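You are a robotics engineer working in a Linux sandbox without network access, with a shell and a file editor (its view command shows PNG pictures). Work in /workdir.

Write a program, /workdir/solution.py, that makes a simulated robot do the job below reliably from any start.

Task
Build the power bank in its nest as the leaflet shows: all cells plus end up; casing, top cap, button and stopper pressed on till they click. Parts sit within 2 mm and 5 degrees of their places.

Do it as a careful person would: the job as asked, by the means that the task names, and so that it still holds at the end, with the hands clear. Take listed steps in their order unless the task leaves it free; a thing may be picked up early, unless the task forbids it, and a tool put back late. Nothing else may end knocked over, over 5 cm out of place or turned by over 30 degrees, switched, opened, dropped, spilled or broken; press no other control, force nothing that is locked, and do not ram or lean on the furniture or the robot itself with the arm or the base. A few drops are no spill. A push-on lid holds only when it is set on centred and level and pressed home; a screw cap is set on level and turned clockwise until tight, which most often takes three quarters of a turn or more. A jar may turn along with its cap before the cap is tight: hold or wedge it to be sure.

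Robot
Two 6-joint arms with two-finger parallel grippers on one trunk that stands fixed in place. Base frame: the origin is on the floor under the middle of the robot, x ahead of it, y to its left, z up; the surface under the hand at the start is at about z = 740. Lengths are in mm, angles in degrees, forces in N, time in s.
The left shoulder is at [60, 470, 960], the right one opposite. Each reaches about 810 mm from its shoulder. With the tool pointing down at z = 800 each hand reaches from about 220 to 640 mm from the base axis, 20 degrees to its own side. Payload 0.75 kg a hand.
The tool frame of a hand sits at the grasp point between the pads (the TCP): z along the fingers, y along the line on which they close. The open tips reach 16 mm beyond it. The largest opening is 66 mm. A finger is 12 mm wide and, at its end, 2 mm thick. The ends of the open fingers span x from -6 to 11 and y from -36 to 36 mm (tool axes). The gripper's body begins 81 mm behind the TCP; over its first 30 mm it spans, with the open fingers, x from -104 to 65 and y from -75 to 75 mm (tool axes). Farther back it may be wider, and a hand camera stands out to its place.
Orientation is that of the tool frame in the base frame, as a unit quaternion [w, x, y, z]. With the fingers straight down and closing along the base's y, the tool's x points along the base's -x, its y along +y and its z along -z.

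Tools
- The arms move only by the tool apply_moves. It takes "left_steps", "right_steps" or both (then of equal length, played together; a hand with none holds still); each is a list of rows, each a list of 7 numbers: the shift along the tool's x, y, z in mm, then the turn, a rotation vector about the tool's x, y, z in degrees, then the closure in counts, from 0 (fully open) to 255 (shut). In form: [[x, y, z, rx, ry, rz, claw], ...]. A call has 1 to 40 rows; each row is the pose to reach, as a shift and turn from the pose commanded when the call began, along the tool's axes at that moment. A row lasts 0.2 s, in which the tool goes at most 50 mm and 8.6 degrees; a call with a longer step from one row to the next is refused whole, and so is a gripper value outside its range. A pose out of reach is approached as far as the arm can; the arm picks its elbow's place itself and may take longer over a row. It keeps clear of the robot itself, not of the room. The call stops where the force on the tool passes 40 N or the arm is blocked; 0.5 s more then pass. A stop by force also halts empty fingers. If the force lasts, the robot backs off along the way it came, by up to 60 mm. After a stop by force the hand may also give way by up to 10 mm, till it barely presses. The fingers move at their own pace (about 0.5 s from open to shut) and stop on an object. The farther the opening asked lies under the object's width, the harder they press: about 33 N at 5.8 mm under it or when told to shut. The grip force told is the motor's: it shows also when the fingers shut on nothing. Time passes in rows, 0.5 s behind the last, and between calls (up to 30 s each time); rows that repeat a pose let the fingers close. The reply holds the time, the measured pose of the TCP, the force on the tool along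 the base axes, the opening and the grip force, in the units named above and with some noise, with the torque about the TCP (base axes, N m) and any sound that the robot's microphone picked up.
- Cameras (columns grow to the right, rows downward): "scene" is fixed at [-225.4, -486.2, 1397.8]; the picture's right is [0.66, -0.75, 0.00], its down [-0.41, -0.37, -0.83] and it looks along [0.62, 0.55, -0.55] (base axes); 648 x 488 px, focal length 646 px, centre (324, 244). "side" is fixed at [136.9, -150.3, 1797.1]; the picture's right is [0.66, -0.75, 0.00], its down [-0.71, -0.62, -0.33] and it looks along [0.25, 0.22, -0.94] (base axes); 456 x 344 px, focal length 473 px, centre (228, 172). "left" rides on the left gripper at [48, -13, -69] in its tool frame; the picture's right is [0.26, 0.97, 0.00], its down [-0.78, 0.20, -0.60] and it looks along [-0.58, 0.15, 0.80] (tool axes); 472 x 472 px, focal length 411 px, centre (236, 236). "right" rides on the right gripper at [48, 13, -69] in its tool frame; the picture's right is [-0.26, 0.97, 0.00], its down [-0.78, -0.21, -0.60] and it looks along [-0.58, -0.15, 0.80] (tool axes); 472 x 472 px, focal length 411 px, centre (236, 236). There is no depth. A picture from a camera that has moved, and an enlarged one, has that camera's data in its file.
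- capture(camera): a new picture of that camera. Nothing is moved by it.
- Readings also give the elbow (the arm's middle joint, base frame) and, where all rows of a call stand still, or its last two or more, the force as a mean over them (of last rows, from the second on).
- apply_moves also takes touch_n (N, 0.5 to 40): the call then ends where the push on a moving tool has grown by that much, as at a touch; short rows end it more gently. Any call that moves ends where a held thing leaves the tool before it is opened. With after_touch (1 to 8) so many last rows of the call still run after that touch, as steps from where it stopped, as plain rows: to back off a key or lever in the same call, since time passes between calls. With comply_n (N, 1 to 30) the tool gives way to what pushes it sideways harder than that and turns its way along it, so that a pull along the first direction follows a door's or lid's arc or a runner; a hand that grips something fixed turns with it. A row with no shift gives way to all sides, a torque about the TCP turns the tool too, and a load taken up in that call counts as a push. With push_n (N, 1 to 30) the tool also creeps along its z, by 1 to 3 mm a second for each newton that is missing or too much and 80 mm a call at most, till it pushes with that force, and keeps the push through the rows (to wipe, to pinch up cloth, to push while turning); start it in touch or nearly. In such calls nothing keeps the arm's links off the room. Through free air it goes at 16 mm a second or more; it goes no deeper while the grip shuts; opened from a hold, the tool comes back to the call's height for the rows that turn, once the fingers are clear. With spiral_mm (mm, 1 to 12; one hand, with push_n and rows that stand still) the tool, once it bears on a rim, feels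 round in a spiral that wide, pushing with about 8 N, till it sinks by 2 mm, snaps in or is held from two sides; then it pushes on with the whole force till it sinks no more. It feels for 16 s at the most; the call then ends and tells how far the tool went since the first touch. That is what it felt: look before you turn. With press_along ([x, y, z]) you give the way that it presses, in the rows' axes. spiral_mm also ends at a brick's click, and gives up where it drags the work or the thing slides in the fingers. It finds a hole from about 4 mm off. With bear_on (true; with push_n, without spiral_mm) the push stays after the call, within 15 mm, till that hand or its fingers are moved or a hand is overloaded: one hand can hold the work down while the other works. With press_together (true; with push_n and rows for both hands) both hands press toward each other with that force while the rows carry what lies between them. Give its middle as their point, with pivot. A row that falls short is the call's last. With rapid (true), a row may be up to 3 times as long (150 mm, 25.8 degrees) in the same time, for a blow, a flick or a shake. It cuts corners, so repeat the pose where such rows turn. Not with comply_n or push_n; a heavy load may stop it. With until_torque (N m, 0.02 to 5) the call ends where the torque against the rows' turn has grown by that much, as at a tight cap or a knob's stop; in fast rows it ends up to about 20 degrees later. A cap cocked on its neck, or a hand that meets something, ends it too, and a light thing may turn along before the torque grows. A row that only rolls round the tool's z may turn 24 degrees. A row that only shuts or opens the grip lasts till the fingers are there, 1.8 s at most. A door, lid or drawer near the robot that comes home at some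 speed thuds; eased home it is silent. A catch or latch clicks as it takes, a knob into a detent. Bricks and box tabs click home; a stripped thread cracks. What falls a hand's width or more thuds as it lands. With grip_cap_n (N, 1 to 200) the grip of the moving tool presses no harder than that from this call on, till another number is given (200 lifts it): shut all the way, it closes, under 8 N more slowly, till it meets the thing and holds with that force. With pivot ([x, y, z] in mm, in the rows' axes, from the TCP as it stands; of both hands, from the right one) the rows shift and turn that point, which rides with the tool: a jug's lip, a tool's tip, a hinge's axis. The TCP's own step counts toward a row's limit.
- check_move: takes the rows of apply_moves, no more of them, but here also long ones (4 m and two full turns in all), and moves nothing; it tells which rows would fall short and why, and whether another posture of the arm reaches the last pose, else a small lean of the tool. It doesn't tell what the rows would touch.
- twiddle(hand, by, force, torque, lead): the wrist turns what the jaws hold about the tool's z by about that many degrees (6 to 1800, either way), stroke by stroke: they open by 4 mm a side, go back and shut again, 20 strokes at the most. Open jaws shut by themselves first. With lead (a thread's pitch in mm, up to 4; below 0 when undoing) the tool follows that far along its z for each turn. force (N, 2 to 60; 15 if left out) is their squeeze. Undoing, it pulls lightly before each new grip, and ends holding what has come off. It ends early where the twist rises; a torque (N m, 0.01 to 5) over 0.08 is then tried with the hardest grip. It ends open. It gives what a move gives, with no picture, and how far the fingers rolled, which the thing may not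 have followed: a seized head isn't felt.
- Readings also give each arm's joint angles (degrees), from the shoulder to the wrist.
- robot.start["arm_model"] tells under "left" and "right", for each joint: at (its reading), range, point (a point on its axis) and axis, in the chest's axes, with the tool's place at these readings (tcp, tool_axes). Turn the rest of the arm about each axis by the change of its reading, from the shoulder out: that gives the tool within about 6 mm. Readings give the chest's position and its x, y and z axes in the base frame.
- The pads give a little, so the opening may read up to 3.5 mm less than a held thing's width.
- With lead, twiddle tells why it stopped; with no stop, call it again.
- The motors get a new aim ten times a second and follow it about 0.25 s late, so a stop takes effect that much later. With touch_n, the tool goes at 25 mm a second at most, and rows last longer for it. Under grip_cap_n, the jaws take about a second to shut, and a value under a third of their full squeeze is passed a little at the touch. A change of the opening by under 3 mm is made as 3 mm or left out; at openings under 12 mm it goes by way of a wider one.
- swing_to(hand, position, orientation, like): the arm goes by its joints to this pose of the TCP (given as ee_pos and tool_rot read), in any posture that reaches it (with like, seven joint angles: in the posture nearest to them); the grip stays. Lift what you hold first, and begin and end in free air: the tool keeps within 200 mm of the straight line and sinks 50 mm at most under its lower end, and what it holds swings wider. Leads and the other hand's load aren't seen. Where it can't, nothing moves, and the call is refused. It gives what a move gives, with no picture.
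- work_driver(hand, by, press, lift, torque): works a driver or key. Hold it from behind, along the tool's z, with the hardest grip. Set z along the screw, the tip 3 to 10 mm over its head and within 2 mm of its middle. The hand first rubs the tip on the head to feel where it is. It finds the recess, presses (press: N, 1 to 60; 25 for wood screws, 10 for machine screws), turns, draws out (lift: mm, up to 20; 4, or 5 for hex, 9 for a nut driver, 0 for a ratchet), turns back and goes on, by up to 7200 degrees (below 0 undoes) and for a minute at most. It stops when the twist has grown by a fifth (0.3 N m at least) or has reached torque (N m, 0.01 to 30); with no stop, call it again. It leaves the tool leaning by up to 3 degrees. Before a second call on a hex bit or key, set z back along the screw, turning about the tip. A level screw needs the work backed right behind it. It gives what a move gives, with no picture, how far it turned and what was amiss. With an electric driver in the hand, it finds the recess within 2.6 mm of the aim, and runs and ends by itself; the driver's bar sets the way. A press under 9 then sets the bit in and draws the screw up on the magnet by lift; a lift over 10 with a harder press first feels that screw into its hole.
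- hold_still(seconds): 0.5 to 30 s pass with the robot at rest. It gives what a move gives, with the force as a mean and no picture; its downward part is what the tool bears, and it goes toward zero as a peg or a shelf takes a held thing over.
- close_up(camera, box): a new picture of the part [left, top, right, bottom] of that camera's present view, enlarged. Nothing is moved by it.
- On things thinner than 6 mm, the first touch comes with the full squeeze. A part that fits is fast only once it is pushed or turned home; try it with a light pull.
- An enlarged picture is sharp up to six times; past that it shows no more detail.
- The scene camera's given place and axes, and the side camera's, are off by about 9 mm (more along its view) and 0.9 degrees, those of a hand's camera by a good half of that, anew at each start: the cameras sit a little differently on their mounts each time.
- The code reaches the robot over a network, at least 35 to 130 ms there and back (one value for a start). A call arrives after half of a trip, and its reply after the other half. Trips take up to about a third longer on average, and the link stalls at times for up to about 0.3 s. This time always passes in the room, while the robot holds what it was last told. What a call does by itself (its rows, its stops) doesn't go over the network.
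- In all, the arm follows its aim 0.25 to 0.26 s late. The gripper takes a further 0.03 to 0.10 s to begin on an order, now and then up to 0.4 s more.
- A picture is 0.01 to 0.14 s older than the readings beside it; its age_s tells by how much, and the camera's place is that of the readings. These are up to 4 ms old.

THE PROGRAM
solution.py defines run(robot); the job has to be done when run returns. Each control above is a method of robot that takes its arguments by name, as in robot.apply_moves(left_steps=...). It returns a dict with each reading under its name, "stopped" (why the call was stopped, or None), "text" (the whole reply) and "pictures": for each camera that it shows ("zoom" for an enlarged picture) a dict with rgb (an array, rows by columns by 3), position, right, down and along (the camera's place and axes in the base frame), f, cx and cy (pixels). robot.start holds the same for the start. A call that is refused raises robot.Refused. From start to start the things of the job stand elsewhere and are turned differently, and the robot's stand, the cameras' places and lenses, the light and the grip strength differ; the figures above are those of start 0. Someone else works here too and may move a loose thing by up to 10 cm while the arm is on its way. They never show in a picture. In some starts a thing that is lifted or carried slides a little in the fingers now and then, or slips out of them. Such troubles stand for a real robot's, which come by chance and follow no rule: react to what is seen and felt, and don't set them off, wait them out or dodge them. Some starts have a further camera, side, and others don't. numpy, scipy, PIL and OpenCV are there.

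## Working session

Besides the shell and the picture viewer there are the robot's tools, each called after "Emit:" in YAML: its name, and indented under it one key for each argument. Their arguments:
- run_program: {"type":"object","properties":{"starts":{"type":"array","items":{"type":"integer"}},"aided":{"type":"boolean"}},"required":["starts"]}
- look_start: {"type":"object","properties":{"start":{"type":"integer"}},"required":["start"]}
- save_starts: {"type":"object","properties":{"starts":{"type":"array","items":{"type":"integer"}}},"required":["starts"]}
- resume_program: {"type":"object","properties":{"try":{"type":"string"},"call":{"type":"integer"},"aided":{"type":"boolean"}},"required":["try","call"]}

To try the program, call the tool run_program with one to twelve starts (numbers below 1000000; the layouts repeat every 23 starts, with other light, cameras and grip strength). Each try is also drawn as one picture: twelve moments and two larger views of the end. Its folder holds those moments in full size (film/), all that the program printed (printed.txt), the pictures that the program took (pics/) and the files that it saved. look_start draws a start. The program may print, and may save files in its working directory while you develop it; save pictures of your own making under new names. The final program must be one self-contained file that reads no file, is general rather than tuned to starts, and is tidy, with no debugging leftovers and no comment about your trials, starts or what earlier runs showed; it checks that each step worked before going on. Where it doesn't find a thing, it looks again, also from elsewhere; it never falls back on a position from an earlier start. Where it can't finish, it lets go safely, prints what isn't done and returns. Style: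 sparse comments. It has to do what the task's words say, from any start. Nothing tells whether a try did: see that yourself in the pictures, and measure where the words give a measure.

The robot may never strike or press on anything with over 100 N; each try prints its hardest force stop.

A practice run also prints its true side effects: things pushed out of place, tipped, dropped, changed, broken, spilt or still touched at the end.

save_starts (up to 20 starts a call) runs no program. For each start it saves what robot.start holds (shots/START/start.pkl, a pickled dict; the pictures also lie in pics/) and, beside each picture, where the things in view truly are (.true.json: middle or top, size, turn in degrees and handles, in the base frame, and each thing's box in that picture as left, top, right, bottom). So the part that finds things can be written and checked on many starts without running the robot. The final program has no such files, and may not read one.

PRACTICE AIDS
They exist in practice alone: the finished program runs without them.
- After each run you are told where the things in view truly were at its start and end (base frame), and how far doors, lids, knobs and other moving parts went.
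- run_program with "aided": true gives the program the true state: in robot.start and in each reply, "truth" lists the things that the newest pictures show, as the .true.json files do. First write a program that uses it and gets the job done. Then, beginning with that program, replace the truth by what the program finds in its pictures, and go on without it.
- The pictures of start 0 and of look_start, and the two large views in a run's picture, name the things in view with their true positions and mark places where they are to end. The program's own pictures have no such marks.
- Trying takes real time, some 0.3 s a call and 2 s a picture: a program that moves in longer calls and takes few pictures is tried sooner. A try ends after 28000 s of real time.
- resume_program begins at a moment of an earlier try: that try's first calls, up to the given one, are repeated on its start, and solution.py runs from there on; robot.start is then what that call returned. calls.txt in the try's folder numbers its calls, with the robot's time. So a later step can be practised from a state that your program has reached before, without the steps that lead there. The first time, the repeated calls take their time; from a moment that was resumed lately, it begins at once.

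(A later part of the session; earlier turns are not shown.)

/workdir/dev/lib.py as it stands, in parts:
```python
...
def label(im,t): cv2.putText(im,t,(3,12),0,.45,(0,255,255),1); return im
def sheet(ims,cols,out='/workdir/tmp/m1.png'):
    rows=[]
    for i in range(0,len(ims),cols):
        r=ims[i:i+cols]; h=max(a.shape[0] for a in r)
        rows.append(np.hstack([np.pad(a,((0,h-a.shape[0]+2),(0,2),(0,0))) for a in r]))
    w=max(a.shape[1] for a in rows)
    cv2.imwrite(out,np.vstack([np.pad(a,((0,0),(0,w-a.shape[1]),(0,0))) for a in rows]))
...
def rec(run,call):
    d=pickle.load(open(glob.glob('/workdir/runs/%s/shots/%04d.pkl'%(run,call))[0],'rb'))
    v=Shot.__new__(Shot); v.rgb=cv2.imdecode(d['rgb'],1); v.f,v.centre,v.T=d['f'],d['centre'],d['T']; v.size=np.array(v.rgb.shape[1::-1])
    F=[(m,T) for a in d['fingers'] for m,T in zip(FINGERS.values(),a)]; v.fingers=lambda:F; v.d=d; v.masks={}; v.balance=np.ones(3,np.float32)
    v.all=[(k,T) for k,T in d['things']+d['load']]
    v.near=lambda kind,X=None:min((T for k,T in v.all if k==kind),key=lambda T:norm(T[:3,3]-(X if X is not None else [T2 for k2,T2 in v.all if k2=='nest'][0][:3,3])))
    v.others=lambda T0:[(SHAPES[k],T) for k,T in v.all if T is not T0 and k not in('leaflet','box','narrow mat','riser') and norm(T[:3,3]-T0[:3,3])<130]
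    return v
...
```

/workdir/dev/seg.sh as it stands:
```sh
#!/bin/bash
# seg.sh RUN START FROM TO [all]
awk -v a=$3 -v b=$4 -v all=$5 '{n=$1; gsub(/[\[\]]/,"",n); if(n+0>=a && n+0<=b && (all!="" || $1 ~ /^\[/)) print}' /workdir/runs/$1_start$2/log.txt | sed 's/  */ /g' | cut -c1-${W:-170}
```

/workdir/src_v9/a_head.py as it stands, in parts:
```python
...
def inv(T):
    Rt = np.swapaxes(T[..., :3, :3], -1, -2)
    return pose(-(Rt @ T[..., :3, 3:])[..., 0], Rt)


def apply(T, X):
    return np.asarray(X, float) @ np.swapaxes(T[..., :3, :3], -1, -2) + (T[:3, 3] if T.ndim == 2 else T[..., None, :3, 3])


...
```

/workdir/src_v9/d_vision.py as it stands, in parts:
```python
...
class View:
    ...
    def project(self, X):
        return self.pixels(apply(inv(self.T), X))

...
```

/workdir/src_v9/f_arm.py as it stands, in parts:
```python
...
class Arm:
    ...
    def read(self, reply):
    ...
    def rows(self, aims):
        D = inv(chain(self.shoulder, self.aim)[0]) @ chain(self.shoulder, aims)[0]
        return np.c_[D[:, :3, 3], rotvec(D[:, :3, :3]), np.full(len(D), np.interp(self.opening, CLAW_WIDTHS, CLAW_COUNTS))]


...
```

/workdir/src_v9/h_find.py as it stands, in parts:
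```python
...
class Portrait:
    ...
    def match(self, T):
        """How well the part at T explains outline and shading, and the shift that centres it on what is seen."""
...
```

View /workdir/runs/039_start201/film.png

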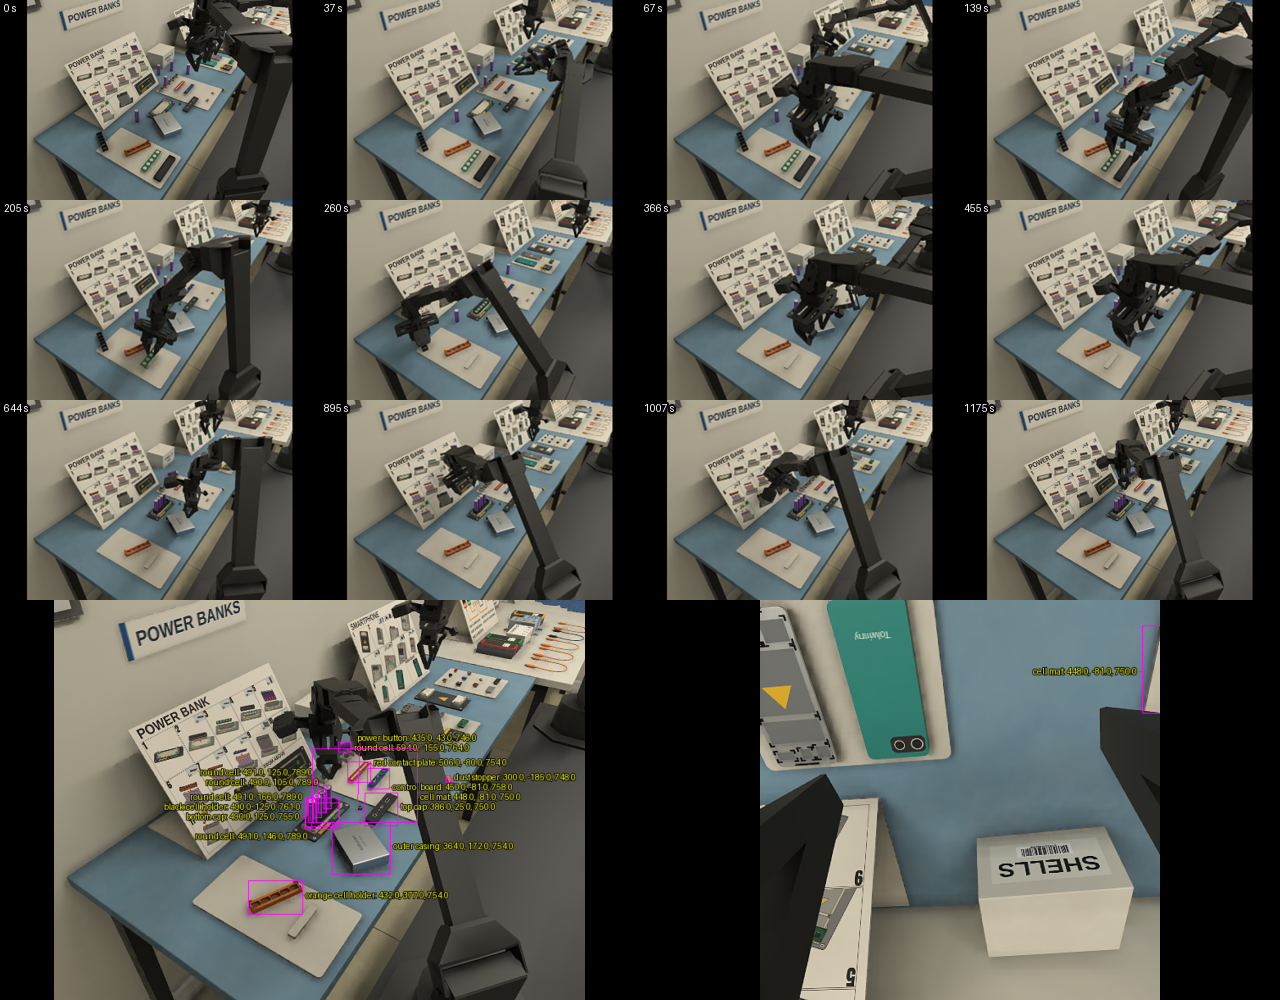

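```bash
cd /workdir; W=200 dev/seg.sh 039 201 330 410 | tail -30; echo; W=190 dev/seg.sh 039 206 240 425 | tail -90; cat dev/sv.py | head -30
```

```text
[330] stack 2 s0.28 n565 guide [1.1 1.4 0.1] [0. 0.5 0.1] r [ 0.6 -0. 0.6 -0.1 -0.1 0. ] l [ 1.8 0.4 0.5 -0. 0. 0. ]
[330] SEEN cell z [-0.5] xy [[-1.8, -0.7], [-1.8, -0.7]] 
[330] BUILT cell 7 sim 558 real 814 cpu 83 mem 272
[330] PICK cell right cost 3.6 last at [-2.2 0. 45.3] z [-0.64 0. -0.77] 32.0 32.0
[335] locate cell s0.72 n197 moved [ 0.4 -0.8 -0.9 -0.2 0.6 -0. ] [ 669.8 -129.4 771.6] yaw -164.9 tilt 0.3 
[335] poles False 3.2
[340] GRIPPED 16.8 32.2 want 18
[342] locate cell s0.61 n368 moved [-0.9 -0.5 -0.5 -0.4 0.5 0. ] [ 668.8 -130.9 794.5] yaw -164.6 tilt 1.0 
[343] TROUBLE Trouble('the arm was stopped: stopped in row 8 (right hand): the held thing left the tool; the commanded pose is now the measured one') in ['approach', 'travel', 'follow', 'send']
[344] TROUBLE DROPPED cell
[348] AUDIT 7 []
[368] STOCK 7 red plate [504 -81 754] 0; stopper [ 298 -186 748] 57; top cap [385 24 751] 5; board [449 -83 758] 0; orange holder [432 375 753] 1; casing [363 170 754] 90; button [433 41 746] 180
[376] STOCK 7 red plate [504 -81 754] 0; stopper [ 298 -186 748] 57; top cap [385 24 751] 5; board [449 -83 758] 0; orange holder [432 375 753] 1; casing [363 170 754] 90; button [433 41 746] 180
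[378] EXAMINED casing [363.2 169.9 753.3] yaw -35.2 tilt 89.6 
[378] TROUBLE Lost('no cell is in sight') in ['choose']
[382] AUDIT 7 []
[401] STOCK 7 red plate [504 -81 754] 0; stopper [ 298 -186 748] 57; orange holder [432 375 753] 1; casing [363 170 753] 90; button [433 41 746] 180; top cap [385 24 751] 5; board [449 -83 758] 0
[409] STOCK 7 red plate [504 -81 754] 0; stopper [ 298 -186 748] 57; orange holder [432 375 753] 1; casing [363 170 753] 90; button [433 41 746] 180; top cap [385 24 751] 5; board [449 -83 758] 0
[409] TROUBLE Lost('no cell is in sight') in ['choose']

[273] DIP
[274] DIP
[277] locate cell s0.56 n498 moved [ 0.7 -0.4 0.8 -0. -0.7 0.1] [494.4 76.4 800. ] yaw -105.2 tilt 1.1 
[277] stack 2 s0.11 n648 guide [0.3 0.5 0.1] [0.1 0.1 0.1] r [ 0.2 0.5 0.5 0.3 -0. 0.1] l [ 0.5 -0.7 0.4 0.2 -0. 0.2]
[277] LOOSEN
[277] locate cell s0.58 n490 moved [ 0.1 0. -0. 0. -0.1 -0. ] [494.7 76.5 799.7] yaw -105.3 tilt 0.9 
[277] stack 2 s0.22 n654 guide [ 0.2 1.3 -0.4] [-0.1 1. 0.1] r [ 0.2 0.4 0.4 0.3 -0.1 0.1] l [ 0.5 -0.8 0.4 0.2 -0. 0.2]
[277] LOOK cell h [11.1] off [[0.8, 0.8], [1.9, 1.9]]
[281] locate cell s0.45 n493 moved [ 0.3 -0.2 -0.3 -0.3 -0.3 -0. ] [494.1 76.9 802.1] yaw -105.1 tilt 1.1 
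[281] stack 2 s0.06 n651 guide [ 0.4 1.2 -0.5] [-0. 1. -0.1] r [ 0.3 0.6 0.4 0.4 -0.1 0.1] l [ 0.4 -0.9 0.3 0.2 -0. 0.2]
[281] LOOSEN
[281] locate cell s0.47 n494 moved [ 0. -0. 0. 0. -0. -0.] [494.1 76.7 802. ] yaw -105.1 tilt 1.2 
[281] stack 2 s0.06 n612 guide [-0.1 -0.7 -0.2] [ 0. -0.6 -0. ] r [ 0.3 0.7 0.4 0.4 -0.2 0.1] l [ 0.4 -1. 0.3 0.2 -0. 0.2]
[281] LOOSEN
[281] TROUBLE Lost('the black holder is not in its place') in ['run', 'work', 'enter', 'look']
[283] locate cell s0.68 n289 moved [ 0.2 -0. 0.1 -0. -0.1 0. ] [494.4 75.8 872.7] yaw -105.5 tilt 1.3 
[283] PUT cell
[286] locate cell s0.64 n299 moved [-0. -0. -0.4 -0. 0. 0. ] [310.9 7.1 794.8] yaw -45.1 tilt 0.3 
[295] AUDIT 5 ['cell', 'cell']
[314] STOCK 12 red plate [ 511 -142 754] 0; board [ 455 -142 758] 0; casing [390 89 755] 91; top cap [ 402 -326 745] 3; cell [312 9 773] 0; stopper [283 -83 745] 0; cell [ 575 -142 779] 1; c
[316] poles True 1.9
[316] EXAMINED cell [ 696.5 -175.2 752.5] yaw -94.6 tilt 90.7 
[318] poles False 0.0
[320] poles False 0.0
[320] EXAMINED cell [ 713. -176.3 767.7] yaw -98.5 tilt 33.2 
[320] PICK cell left cost 2.5 last at [-0.6 0. 44.6] z [-0.17 0. -0.98] 32.0 32.0
[323] locate cell s0.70 n158 moved [ 0. 1.6 0.7 0.1 0. -0. ] [311.8 10.5 773.2] yaw 150.0 tilt 0.1 
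[323] poles False 3.2
[330] GRIPPED 16.7 33.1 want 18
[332] locate cell s0.67 n310 moved [ 0.5 -0. -0.6 0.6 -0.7 0. ] [312.7 10.6 796.7] yaw 150.6 tilt 0.5 
[335] locate cell s0.68 n308 moved [ 0.1 -0.1 -0.1 -0.1 -0.1 0. ] [459. 120.5 820.5] yaw -179.6 tilt 0.3 
[335] stack 1 s0.09 n255 guide [0.3 0.1 0. ] [-0. -0. -0.2] l [ 0.1 0.1 -0.1 -0. -0. 0.1]
[335] LOOK cell h [31.4] off [[-2.2, -2.2], [-33.1, -33.1]]
[340] locate cell s0.55 n487 moved [ 0.1 0.5 0. 0.4 -0. -0. ] [491. 119.5 804.6] yaw -179.9 tilt 0.7 
[340] stack 2 s0.16 n749 guide [ 0.1 -0. -0.1] [-0. -0.1 -0.2] l [-0.3 0.2 -0.3 0.1 -0. 0.1] r [ 0.8 -0.7 0.4 0.1 0. -0. ]
[340] LOOK cell h [15.8] off [[-1.3, -1.3], [-0.7, -0.7]]
[340] poles False 3.2
[343] DIP
[345] LOWERED cell True [-0.3]
[345] ENTERED cell 11.2 [-0.3] low 0.0
[350] stack 2 s0.13 n799 guide [ 0.1 0. -0.2] [ 0. -0.3 -0.1] l [-0. 0.1 0.6 -0.1 -0. 0.1] r [ 0.8 -0.9 0.5 0.1 0.1 -0.1]
[350] SEEN cell z [0.8] xy [[-0.2, -2.1], [-0.2, -2.1]] 
[350] BUILT cell 4 sim 543 real 799 cpu 66 mem 284
[350] PICK cell right cost 4.2 last at [-2.5 0. 45.5] z [-0.71 0. -0.71] 32.0 32.0
[354] locate cell s0.71 n164 moved [-0.1 -0.5 -0.5 -0.8 0.5 -0. ] [ 575.5 -141.6 778. ] yaw 164.3 tilt 0.6 
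[354] poles False 3.2
[360] GRIPPED 16.7 33.3 want 18
[362] locate cell s0.59 n298 moved [-1.5 0.1 0.1 -0.6 1.3 0. ] [ 574.6 -141.4 813.1] yaw 164.1 tilt 0.9 
[366] locate cell s0.62 n299 moved [-0.4 -0.1 -0. -0. 0.4 0. ] [458.2 94.5 819.5] yaw -104.4 tilt 1.1 
[366] stack 1 s0.68 n136 guide [-0. -0.5 0. ] [ 0. -0.1 0.2] r [-0.3 0.6 0.1 0. 0. 0. ]
[366] LOOK cell h [30.1] off [[3.4, 3.4], [-34.2, -34.2]]
[371] locate cell s0.52 n623 moved [-0.9 0.3 -0.7 0.1 0.8 0. ] [490.7 98.3 807.2] yaw -104.4 tilt 0.8 
[371] stack 2 s0.21 n676 guide [ 0.2 -0.5 0. ] [ 0. -0.4 0.2] r [-0.2 0.6 0.1 -0. 0.1 0. ] l [-0.1 -0.6 0.1 0.1 0.1 0.1]
[371] LOOK cell h [18.3] off [[-0.8, -0.8], [-1.3, -1.3]]
[371] poles False 3.2
[375] DIP
[376] DIP
[378] LOWERED cell True [-0.3]
[378] ENTERED cell 11.2 [-0.3] low 0.0
[383] stack 2 s0.23 n773 guide [ 0.4 -0.4 -0.1] [-0.1 -0.6 -0. ] r [-0.1 0.2 0.8 0.1 0.1 0.1] l [-0. -0.9 0.2 0.1 0.1 0.1]
[383] SEEN cell z [0.2] xy [[-0.2, 3.9], [-0.2, 3.9]] 
[383] BUILT cell 5 sim 598 real 887 cpu 72 mem 284
[383] PICK cell right cost 4.2 last at [-2.5 0. 55.5] z [-0.71 0. -0.71] 32.0 32.0
[388] locate cell s0.76 n147 moved [-0.3 0.1 0.1 0.1 -0. -0. ] [ 688. -172.6 771.6] yaw -179.3 tilt 0.3 
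[388] poles False 3.2
[396] GRIPPED 16.7 33.1 want 18
[398] locate cell s0.64 n248 moved [ 2.4 -0.7 -1.1 -1.2 -2.3 -0.1] [ 690.1 -172.9 848.3] yaw 179.2 tilt 2.4 
[402] locate cell s0.63 n246 moved [-0.8 0.2 -0.1 0.2 0.8 -0. ] [460.1 74.5 820.1] yaw -104.5 tilt 1.0 
[402] stack 1 s0.17 n164 guide [-0. -0.2 0. ] [0. 0. 0.5] r [-0.4 0.6 0.1 0. -0. 0.1]
[402] LOOK cell h [30.8] off [[2.6, 2.6], [-32.5, -32.5]]
[407] locate cell s0.60 n380 moved [-1.4 -2.8 0.8 -2.3 1.3 -0. ] [491.2 75.5 807.2] yaw -104.0 tilt 2.9 
[407] stack 2 s0.07 n549 guide [-0.1 -0.3 -0. ] [ 0. -0.1 0.5] r [-0.3 0.4 0.2 -0. -0. 0.1] l [-0.2 -0.4 0.2 0.1 0.1 -0. ]
[407] LOOSEN
[407] locate cell s0.64 n383 moved [-0.1 -0. 0.1 -0. 0.1 0. ] [491.1 75.4 807.3] yaw -104.0 tilt 3.0 
[407] stack 2 s0.12 n577 guide [ 0.3 0.2 -0. ] [-0. -0.6 0.5] r [-0.3 0.4 0.2 -0.1 -0. 0.1] l [-0.2 -0.5 0.3 0.1 0.1 0. ]
[407] LOOK cell h [18.5] off [[3.6, 3.6], [-1.9, -1.9]]
[407] poles False 3.2
[410] DIP
[412] DIP
[413] LOWERED cell True [0.3]
[413] ENTERED cell 11.2 [0.3] low 0.0
[418] stack 2 s0.10 n793 guide [ 0.5 0.5 -0.2] [-0.1 -0.5 0.6] r [ 0.1 0.3 0.6 0. -0.1 0.1] l [-0.2 -0.6 0.3 0.1 0.1 0.1]
[418] LOOSEN
[418] stack 2 s0.11 n731 guide [ 0.5 0.3 -0.2] [-0.2 -0.5 0.5] r [ 0.1 0.3 0.6 0.1 -0.1 0.1] l [-0.2 -0.6 0.4 0.1 0.1 0.1]
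[418] LOOSEN
[418] SEEN cell z [-0.1] xy [[-1.0, 1.5], [-1.0, 1.5]] 
[418] BUILT cell 6 sim 659 real 990 cpu 79 mem 284
[418] PICK cell right cost 5.2 last at [-2.7 0. 55.8] z [-0.77 0. -0.64] 32.0 32.0
[422] locate cell s0.00 n125 moved [0. 0. 0. 0. 0. 0.] [ 696.5 -175.2 752.5] yaw 175.4 tilt 90.7 
[422] TROUBLE Lost('the cell is not where it was') in ['fetch', 'pick', 'lose']
import sys; sys.path.insert(0,'/workdir/dev')
from lib import *
ims=[]
for a in sys.argv[1:]:
    run,c=a.split(':')
    have=sorted(int(os.path.basename(f)[:4]) for f in glob.glob('/workdir/runs/%s/shots/*.pkl'%run))
    for k in [h for h in have if h<=int(c)][-2:]:
        v=rec(run,k); im=np.ascontiguousarray(v.rgb[...,::-1]); im=cv2.resize(im,(300,300))
        ims.append(label(im,'%s %d'%(run[-7:],k)))
sheet(ims,4)
```

```bash
cd /workdir; cat > tmp/t3.py <<'EOF'
exec(open('/workdir/dev/lib.py').read())
run='039_start201'
have=sorted(int(os.path.basename(f)[:4]) for f in glob.glob('/workdir/runs/%s/shots/*.pkl'%run))
ims=[]
X=np.array([[594,-155,764.]])
for k in [h for h in have if 344<h<=410]:
    v=rec(run,k); u=v.project(X)[0]; Xc=apply(inv(v.T),X)[0]
    if Xc[2]>0 and (u>10).all() and (u<v.size-10).all() and v.f<600:
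        im=cv2.copyMakeBorder(np.ascontiguousarray(v.rgb[...,::-1]),100,100,100,100,cv2.BORDER_CONSTANT); x,y=u.astype(int)
        ims.append(label(cv2.resize(im[y:y+200,x:x+200],(300,300)),'%d'%k))
sheet(ims[:8],4)
EOF
python3 tmp/t3.py; grep -n "def sheet" -A6 dev/lib.py
```

```text
19:def sheet(ims,cols,out='/workdir/tmp/m1.png'):
20-    rows=[]
21-    for i in range(0,len(ims),cols):
22-        r=ims[i:i+cols]; h=max(a.shape[0] for a in r)
23-        rows.append(np.hstack([np.pad(a,((0,h-a.shape[0]+2),(0,2),(0,0))) for a in r]))
24-    w=max(a.shape[1] for a in rows)
25-    cv2.imwrite(out,np.vstack([np.pad(a,((0,0),(0,w-a.shape[1]),(0,0))) for a in rows]))
```

View /workdir/runs/039_start206/film.png

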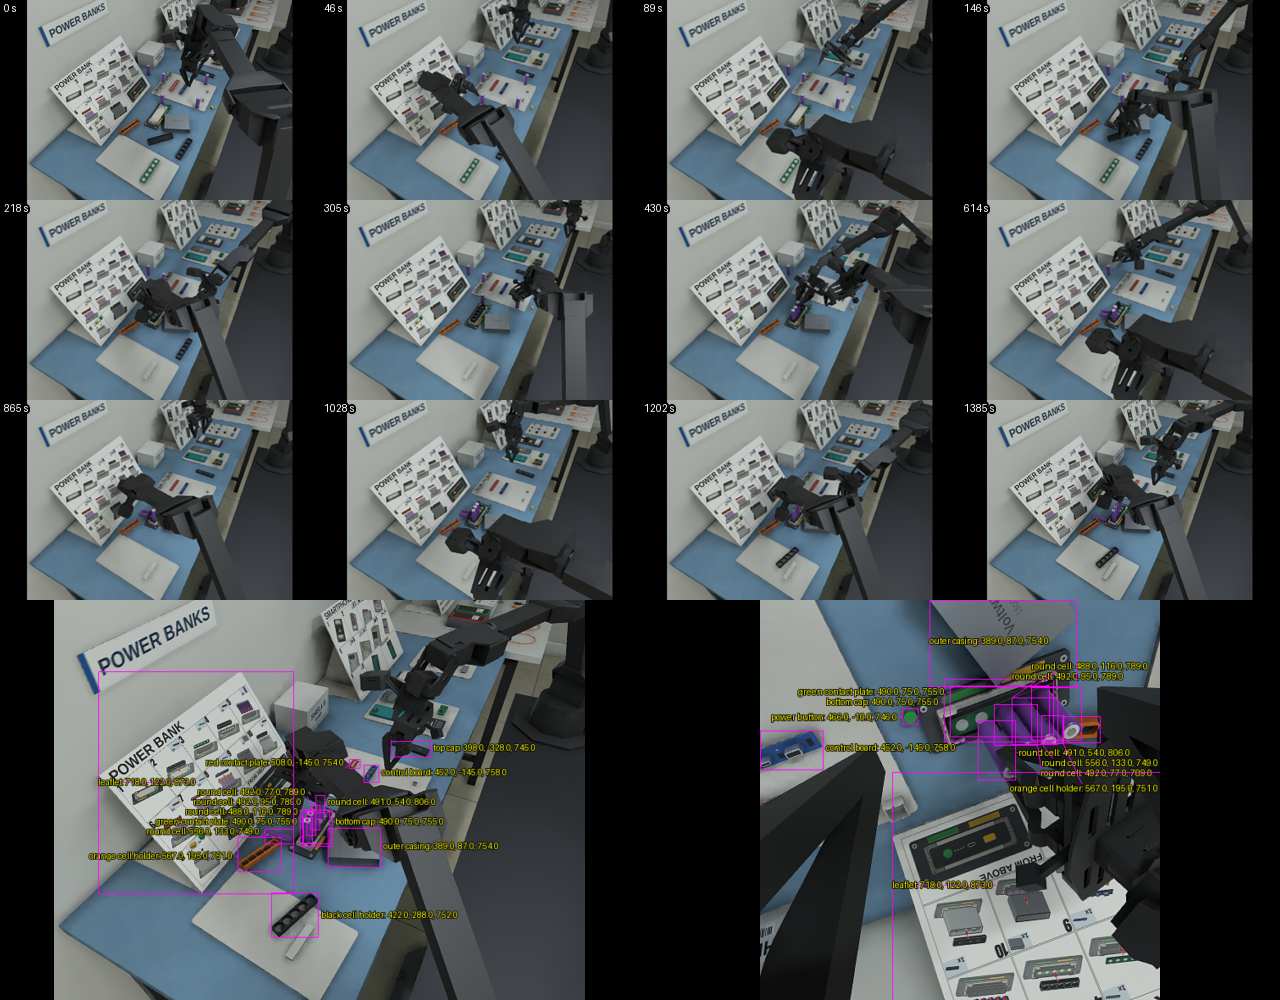

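View /workdir/tmp/m1.png

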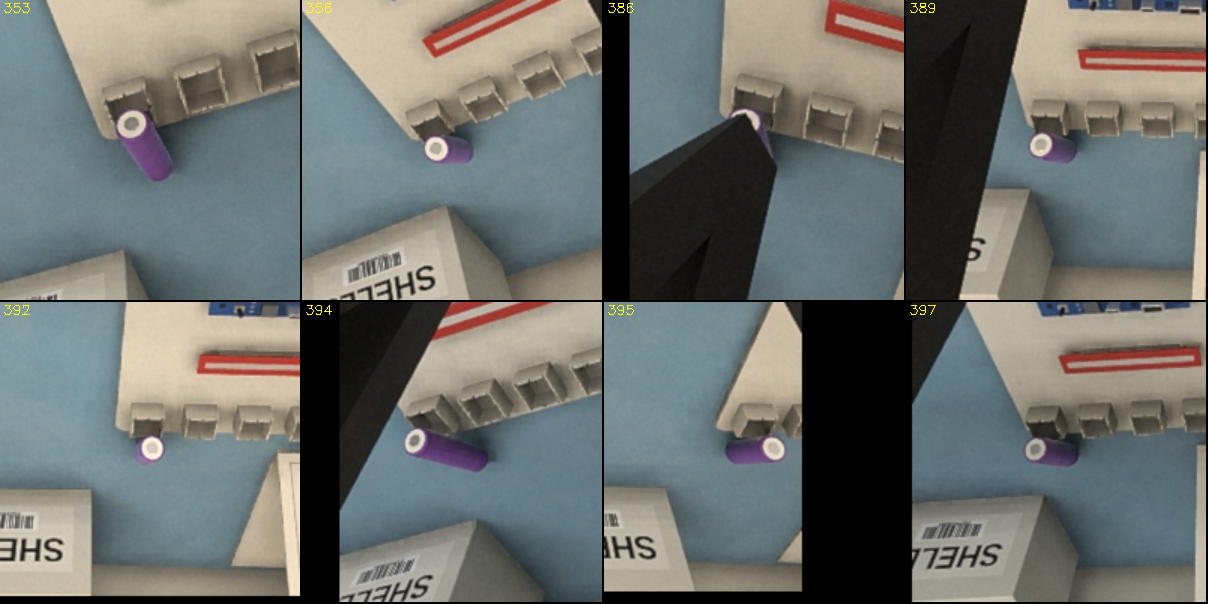

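```bash
cd /workdir; cp tmp/m1.png tmp/m0.png; W=170 dev/seg.sh 039 206 240 281 all | grep -v "^   2[45]" | tail -42; grep -E "PICK|AUDIT|STOCK|PUT|TROUBLE" runs/039_start206/log.txt | sed -n '9,60p' | cut -c1-420 | sed 's/red plate[^;]*; //; s/board[^;]*; //; s/casing[^;]*; //; s/top cap[^;]*; //; s/stopper[^;]*; //; s/button[^;]*; //; s/orange holder[^;]*; //' | cut -c1-170 | awk 'NR<9 || NR>22'
```

```text
 257 t424 r n4 [490.0, 62.8, 831.0] F [-6.5, -6.5, 1.4] w 16.7 33.0 
 258 t428 l n14 [332.0, 85.9, 911.3] F [-1.6, 3.0, 0.4] w 65.9 0.0 
[260] locate cell s0.55 n498 moved [-1.3 0.9 -0. 0.7 1.1 -0. ] [492.6 77.8 807.5] yaw -104.5 tilt 1.3 
[260] stack 2 s0.53 n607 guide [-0.6 0. -0. ] [ 0. -0. 0.2] r [0. 0.4 0.4 0.1 0. 0. ] l [ 0.6 -0.1 0.4 0.1 0. 0.1]
[260] LOOK cell h [18.7] off [[-0.0, -0.0], [0.2, 0.2]]
[260] poles False 3.2
 261 t430 r n3 [489.4, 62.0, 823.5] F [-3.5, -4.2, 2.0] w 16.7 33.7 
 262 t430 r n1 [490.3, 63.7, 825.0] F [3.0, 1.8, -0.2] w 16.7 32.9 
 263 t431 r n1 [491.1, 63.9, 825.4] F [3.8, 2.2, -0.7] w 16.7 33.0 
[263] DIP
 264 t433 r n4 [491.2, 64.0, 823.3] F [-2.0, -2.8, 3.4] w 16.7 33.3 
[264] DIP
 265 t434 r n4 [492.3, 63.4, 822.9] F [-1.5, -2.9, 6.4] w 16.7 33.1 
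[267] locate cell s0.59 n493 moved [-0. -0.8 0.8 -0.4 -0.1 0.1] [494.2 77.4 800.5] yaw -106.0 tilt 0.5 
[267] stack 2 s0.29 n651 guide [-0.2 0.6 0. ] [ 0.1 0.4 -0.1] r [ 0.2 0.7 0.2 0.2 -0. 0.1] l [ 0.5 -0.5 0.5 0.2 -0. 0.1]
[267] LOOK cell h [10.6] off [[0.3, 0.3], [2.5, 2.5]]
 268 t436 r n3 [491.5, 62.0, 824.6] F [1.4, 1.5, -3.9] w 16.7 32.9 
 269 t437 r n0 [491.6, 62.4, 826.5] F [-0.9, -1.0, -0.9] w 16.7 33.5 
[271] locate cell s0.56 n483 moved [-0.1 -0.2 -1. -0.6 0.1 0.1] [495.3 77. 802.7] yaw -106.2 tilt 2.0 
[271] stack 2 s0.50 n627 guide [ 0.4 -0.1 -0. ] [0.1 0. 0.2] r [-0.1 0.6 0.6 0.3 0. 0.1] l [ 0.5 -0.6 0.5 0.2 -0. 0.2]
[271] LOOK cell h [14.1] off [[0.7, 0.7], [2.0, 2.0]]
 272 t439 r n4 [487.2, 62.1, 823.4] F [-2.2, -0.9, 0.1] w 16.7 33.0 
 273 t440 r n1 [489.8, 63.4, 825.6] F [2.1, 0.8, -1.4] w 16.7 33.3 
[273] DIP
 274 t441 r n4 [490.2, 63.6, 823.3] F [-0.2, 0.0, 2.8] w 16.7 33.0 
[274] DIP
 275 t443 r n4 [491.5, 62.9, 822.8] F [-2.2, -3.1, 6.6] w 16.7 33.2 
[277] locate cell s0.56 n498 moved [ 0.7 -0.4 0.8 -0. -0.7 0.1] [494.4 76.4 800. ] yaw -105.2 tilt 1.1 
[277] stack 2 s0.11 n648 guide [0.3 0.5 0.1] [0.1 0.1 0.1] r [ 0.2 0.5 0.5 0.3 -0. 0.1] l [ 0.5 -0.7 0.4 0.2 -0. 0.2]
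[277] LOOSEN
[277] locate cell s0.58 n490 moved [ 0.1 0. -0. 0. -0.1 -0. ] [494.7 76.5 799.7] yaw -105.3 tilt 0.9 
[277] stack 2 s0.22 n654 guide [ 0.2 1.3 -0.4] [-0.1 1. 0.1] r [ 0.2 0.4 0.4 0.3 -0.1 0.1] l [ 0.5 -0.8 0.4 0.2 -0. 0.2]
[277] LOOK cell h [11.1] off [[0.8, 0.8], [1.9, 1.9]]
 278 t445 r n3 [490.3, 62.2, 824.1] F [3.3, 5.7, -5.8] w 16.7 33.1 
 279 t446 r n0 [490.6, 63.1, 825.5] F [4.6, 3.6, -1.3] w 16.7 32.8 
[281] locate cell s0.45 n493 moved [ 0.3 -0.2 -0.3 -0.3 -0.3 -0. ] [494.1 76.9 802.1] yaw -105.1 tilt 1.1 
[281] stack 2 s0.06 n651 guide [ 0.4 1.2 -0.5] [-0. 1. -0.1] r [ 0.3 0.6 0.4 0.4 -0.1 0.1] l [ 0.4 -0.9 0.3 0.2 -0. 0.2]
[281] LOOSEN
[281] locate cell s0.47 n494 moved [ 0. -0. 0. 0. -0. -0.] [494.1 76.7 802. ] yaw -105.1 tilt 1.2 
[281] stack 2 s0.06 n612 guide [-0.1 -0.7 -0.2] [ 0. -0.6 -0. ] r [ 0.3 0.7 0.4 0.4 -0.2 0.1] l [ 0.4 -1. 0.3 0.2 -0. 0.2]
[281] LOOSEN
[281] TROUBLE Lost('the black holder is not in its place') in ['run', 'work', 'enter', 'look']
[283] PUT cell
[295] AUDIT 5 ['cell', 'cell']
[314] STOCK 12 cell [312   9 773] 0; cell [ 575 -142  779] 1; cell [ 688 -173  771] 0; cell [ 696 -174  752] 90; cell [ 714 -178  769] 32; button [469  -8 745] 0
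[320] PICK cell left cost 2.5 last at [-0.6  0.  44.6] z [-0.17  0.   -0.98] 32.0 32.0
[350] PICK cell right cost 4.2 last at [-2.5  0.  45.5] z [-0.71  0.   -0.71] 32.0 32.0
[383] PICK cell right cost 4.2 last at [-2.5  0.  55.5] z [-0.71  0.   -0.71] 32.0 32.0
[418] PICK cell right cost 5.2 last at [-2.7  0.  55.8] z [-0.77  0.   -0.64] 32.0 32.0
[422] TROUBLE Lost('the cell is not where it was') in ['fetch', 'pick', 'lose']
[546] STOCK 7 orange holder [569 198 751] 3
[546] TROUBLE Lost('no cell is in sight') in ['choose']
[550] AUDIT 6 []
[569] STOCK 8 cell [539  94 769] 55
[577] STOCK 7 board [ 455 -142  758] 0
[577] TROUBLE Lost('no cell is in sight') in ['choose']
[581] AUDIT 6 ['black holder']
[600] STOCK 8 cell [542 107 770] 49
[608] STOCK 8 cell [536  94 751] 105
[612] PICK cell left cost 9.9 ASIDE [427. 285. 755.] at [-3.3  0.  49.2] z [-0.94  0.    0.34] 32.0 32.0
[615] TROUBLE Lost('the cell is not where it was') in ['choose', 'lose']
[619] AUDIT 6 []
[638] STOCK 8 cell [544 107 769] 45
[646] STOCK 8 cell [539  97 763] 62
[646] PICK cell left cost 8.6 ASIDE [450. 308. 746.] at [ 2.7  0.  13.8] z [ 0.77  0.   -0.64] 32.0 32.0
[665] PUT cell
[673] PICK cell left cost 2.6 last at [-0.9  0.  44.6] z [-0.26  0.   -0.97] 32.0 32.0
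[676] TROUBLE Lost('the cell is not where it was') in ['fetch', 'pick', 'lose']
[681] AUDIT 6 []
[700] STOCK 9 cell [557 135 751] 91; cell [462 356 757] 90; button [469  -8 745] 0
[708] PICK cell left cost 3.5 last at [-2.7  0.  45.8] z [-0.77  0.   -0.64] 32.0 32.0
[711] PICK cell left cost 3.2 last at [-2.   0.  45.1] z [-0.57  0.   -0.82] 32.0 32.0
[730] TROUBLE Lost('the black holder is not in its place') in ['run', 'work', 'approach', 'look']
[732] PUT cell
[744] AUDIT 6 ['black holder']
[763] STOCK 9 cell [324 164 773] 0; cell [559 134 748] 89
[763] PICK cell left cost 2.6 last at [-0.9  0.  44.6] z [-0.26  0.   -0.97] 32.0 32.0
[782] TROUBLE Lost('the black holder is not in its place') in ['run', 'work', 'approach', 'look']
[784] PUT cell
[796] AUDIT 6 ['black holder']
```

```bash
cd /workdir; python3 dev/sv.py 039_start206:260 039_start206:267 039_start206:271 039_start206:277 039_start206:281 039_start206:295; W=170 dev/seg.sh 039 206 281 290 all | tail -14
```

```text
[281] locate cell s0.47 n494 moved [ 0. -0. 0. 0. -0. -0.] [494.1 76.7 802. ] yaw -105.1 tilt 1.2 
[281] stack 2 s0.06 n612 guide [-0.1 -0.7 -0.2] [ 0. -0.6 -0. ] r [ 0.3 0.7 0.4 0.4 -0.2 0.1] l [ 0.4 -1. 0.3 0.2 -0. 0.2]
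[281] LOOSEN
[281] TROUBLE Lost('the black holder is not in its place') in ['run', 'work', 'enter', 'look']
 282 t451 r n11 [491.1, 61.0, 896.0] F [0.0, 0.4, -3.5] w 16.7 32.9 
[283] locate cell s0.68 n289 moved [ 0.2 -0. 0.1 -0. -0.1 0. ] [494.4 75.8 872.7] yaw -105.5 tilt 1.3 
[283] PUT cell
 284 t458 l n13 [246.9, 421.4, 991.3] F [3.7, -1.0, 1.5] w 65.9 0.1 
 285 t462 r n17 [318.6, -2.9, 822.6] F [-1.1, -1.4, 1.9] w 16.7 33.2 
[286] locate cell s0.64 n299 moved [-0. -0. -0.4 -0. 0. 0. ] [310.9 7.1 794.8] yaw -45.1 tilt 0.3 
 287 t463 r n4 [319.3, -1.7, 803.7] F [-5.5, -5.5, 2.1] w 16.7 32.7 
 288 t464 r n3 [319.6, -1.1, 800.5] F [-5.2, -4.5, 4.4] w 16.7 33.2 
 289 t465 r n1 [320.1, -0.6, 800.5] F [0.8, 0.8, 0.8] w 16.7 33.5 
 290 t466 r n1 [319.8, -0.8, 800.7] F [-1.7, -1.9, -0.9] w 31.9 0.0 
```

View /workdir/tmp/m1.png

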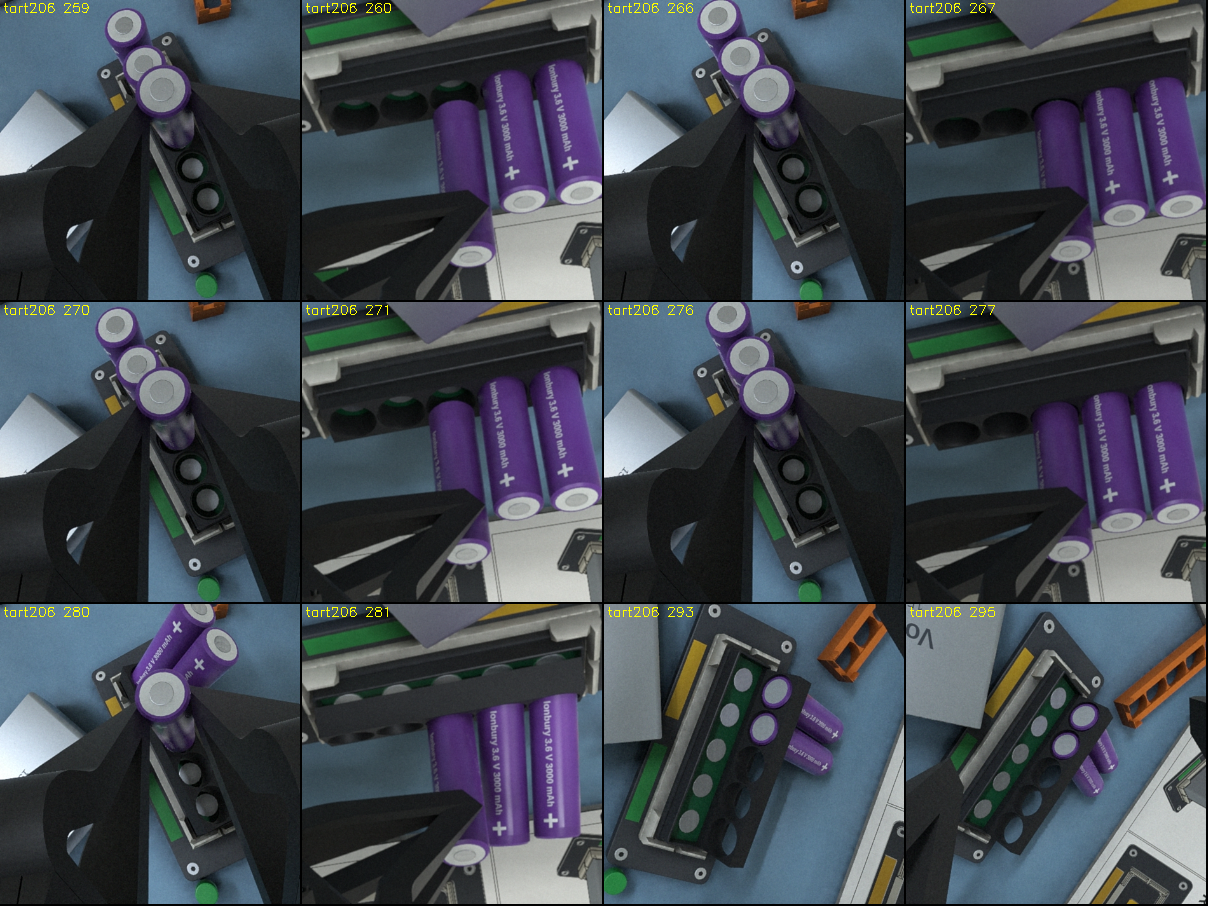

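```bash
cd /workdir; cat > tmp/t4.py <<'EOF'
import re,glob,numpy as np
np.set_printoptions(precision=1,suppress=True,linewidth=200)
first=0; rows=[]
for f in sorted(glob.glob('/workdir/runs/03[789]_start*/log.txt')):
    L=open(f).read().split('\n')
    for i,l in enumerate(L):
        m=re.match(r'\[(\d+)\] LOOK cell h \[ ?([-\d.]+)\] off \[\[([-\d.]+), [-\d.]+\], \[([-\d.]+)',l)
        if not m or not 11.9<float(m[2])<24: continue
        def P(s): 
            m=re.match(r'\s+\d+ t\d+ (\w) n\d+ (\[.*?\]) F (\[.*?\])',s); return m and (np.array(eval(m[2])),np.array(eval(m[3])))
        prev=[P(s) for s in L[max(i-25,0):i] if P(s)]
        if not prev: continue
        seq=[];last=None;j=i+1;res=None
        while j<len(L):
            s=L[j]
            if 'DIP' in s and P(L[j+1]): seq.append((last,P(L[j+1])))
            if P(s): last=P(s)
            if 'LOWERED' in s: res='in';break
            if 'LOOK cell' in s: res='look '+s.split('LOOK cell')[1];break
            if 'TROUBLE' in s: res='tr';break
            j+=1
        if not seq or seq[0][0] is None: continue
        d=[(b[0]-a[0],b[1][2]) for a,b in seq]
        if d[0][0][2]<-4.2 and res=='in': first+=1; continue
        rows.append((f.split('/')[3],m[1],res,d))
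print(first,len(rows))
for r in rows:
    print(r[0][:3]+r[0][9:],r[1],*['%s F%.0f'%(x,F) for x,F in r[3][:2]],r[2][:60])
EOF
python3 tmp/t4.py | cut -c1-150 | head -90
```

```text
154 40
03772 281 [-0.3 -0.1 -2.8] F1 [ 0.5  0.1 -0.3] F4 look  h [9.4] off [[-2.6, -2.6], [2.3, 2.3]]
03772 343 [-0.6 -0.7 -4.1] F1 [-1.   0.5 -2.7] F1 in
03777 299 [ 0.  -1.2 -3.7] F2 [-0.6 -0.1 -1.6] F2 in
03784 209 [-0.4  0.1 -3.3] F5 [ 0.2 -0.2 -0.3] F6 look  h [10.1] off [[0.5, 0.5], [0.6, 0.6]]
03785 306 [-0.7 -0.1 -3.8] F3 [0.  0.7 0. ] F4 look  h [11.1] off [[8.0, 8.0], [-3.5, -3.5]]
03786 208 [-0.3  0.6 -2.1] F4 [ 0.2 -0.1 -0.2] F6 look  h [10.] off [[-1.5, -1.5], [0.1, 0.1]]
03786 219 [-0.6  0.2 -2.6] F2 [ 0.3 -0.3 -0.8] F1 in
03787 306 [-0.2  0.3 -2.1] F2 [-0.3 -0.3 -3.6] F1 in
03789 369 [ 0.2 -0.3 -2.8] F2 [ 0.2  0.4 -0.3] F4 look  h [10.4] off [[0.1, 0.1], [0.8, 0.8]]
03789 481 [-0.6 -0.5 -4.1] F2 in
03791 299 [-1.   0.2 -3.9] F1 [-1.6 -0.9 -6.6] F0 in
038103 341 [ 0.6 -0.8 -3. ] F4 [-1.5  0.2 -6.2] F1 in
038103 373 [ 0.4 -0.3 -2.8] F2 [ 0.6  0.6 -0.2] F6 look  h [10.5] off [[-1.2, -1.2], [1.3, 1.3]]
038103 383 [-0.4 -0.2 -3.7] F2 [-0.2  0.1 -2.2] F2 in
038105 218 [-1.1 -0.7 -3.7] F1 [-0.5 -0.3 -2.2] F1 in
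038106 414 [ 0.2 -0.4 -2.5] F3 [ 0.2  0.2 -0.1] F4 look  h [11.2] off [[-0.5, -0.5], [0.9, 0.9]]
03893 229 [-0.6 -0.7 -3.8] F2 [ 0.   0.9 -5.3] F1 in
03893 290 [-0.4 -0.3 -4.1] F3 [-1.1 -0.7 -4.2] F2 in
03894 259 [ 0.4 -0.6 -3.4] F3 [ 0.7  0.5 -0.2] F6 look  h [10.5] off [[0.1, 0.1], [1.3, 1.3]]
03894 361 [-1.6 -1.1 -4.4] F3 [ 0.2  0.2 -0.1] F2 look  h [9.9] off [[0.6, 0.6], [-3.1, -3.1]]
03894 376 [-0.3 -0.6 -4.1] F2 [ 0.5  0.3 -0.2] F5 look  h [10.3] off [[-0.8, -0.8], [-8.3, -8.3]]
03896 292 [ 0.3 -0.3 -4.2] F3 in
03896 361 [-0.2 -0.4 -3.6] F7 [0.3 0.4 0. ] F6 look  h [10.] off [[-0.9, -0.9], [2.4, 2.4]]
03896 373 [-1.2  0.3 -3.5] F1 [-0.7 -0.3 -2.2] F2 in
03897 273 [-0.4 -0.5 -4.1] F4 [-0.2 -0.2 -1.7] F2 in
03899 228 [ 0.5  0.6 -2.4] F4 [ 0.5  0.1 -0.5] F6 look  h [9.9] off [[-0.3, -0.3], [1.9, 1.9]]
03899 337 [-0.8 -0.7 -3.7] F1 [-0.6 -0.8 -4.2] F-0 in
039201 278 [-0.4 -0.8 -3.1] F2 in
039202 345 [-0.3  0.2 -4. ] F2 [ 0.  -0.9 -2.6] F1 in
039205 216 [-0.3  0.5 -3.8] F1 in
039206 260 [ 0.1  0.1 -2.1] F3 [ 1.1 -0.6 -0.4] F6 look  h [10.6] off [[0.3, 0.3], [2.5, 2.5]]
039206 271 [ 0.4  0.2 -2.3] F3 [ 1.3 -0.7 -0.5] F7 look  h [11.1] off [[0.8, 0.8], [1.9, 1.9]]
039206 371 [-0.4  0.1 -2.9] F2 [-0.8 -0.4 -5.1] F1 in
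039208 282 [-0.3  0.2 -3.5] F3 [-0.3  0.1 -1.6] F4 in
039209 251 [ 0.1  0.3 -2.8] F5 [ 0.9 -0.1 -0.2] F6 look  h [10.7] off [[-0.5, -0.5], [1.1, 1.1]]
039209 336 [-0.1 -0.9 -3.1] F2 [ 0.1  0.2 -0.2] F4 look  h [10.8] off [[0.5, 0.5], [1.0, 1.0]]
039209 348 [-0.5  0.3 -3.8] F1 [-0.4 -0.5 -3.5] F2 in
039210 245 [-0.2 -0.6 -4.2] F4 in
039211 254 [-0.2  0.1 -4.2] F4 [ 0.4 -0.3 -0.3] F5 look  h [10.6] off [[0.9, 0.9], [1.3, 1.3]]
039211 293 [ 0.5 -0.2 -2.8] F2 [-1.1 -0.2 -5.6] F2 in
```

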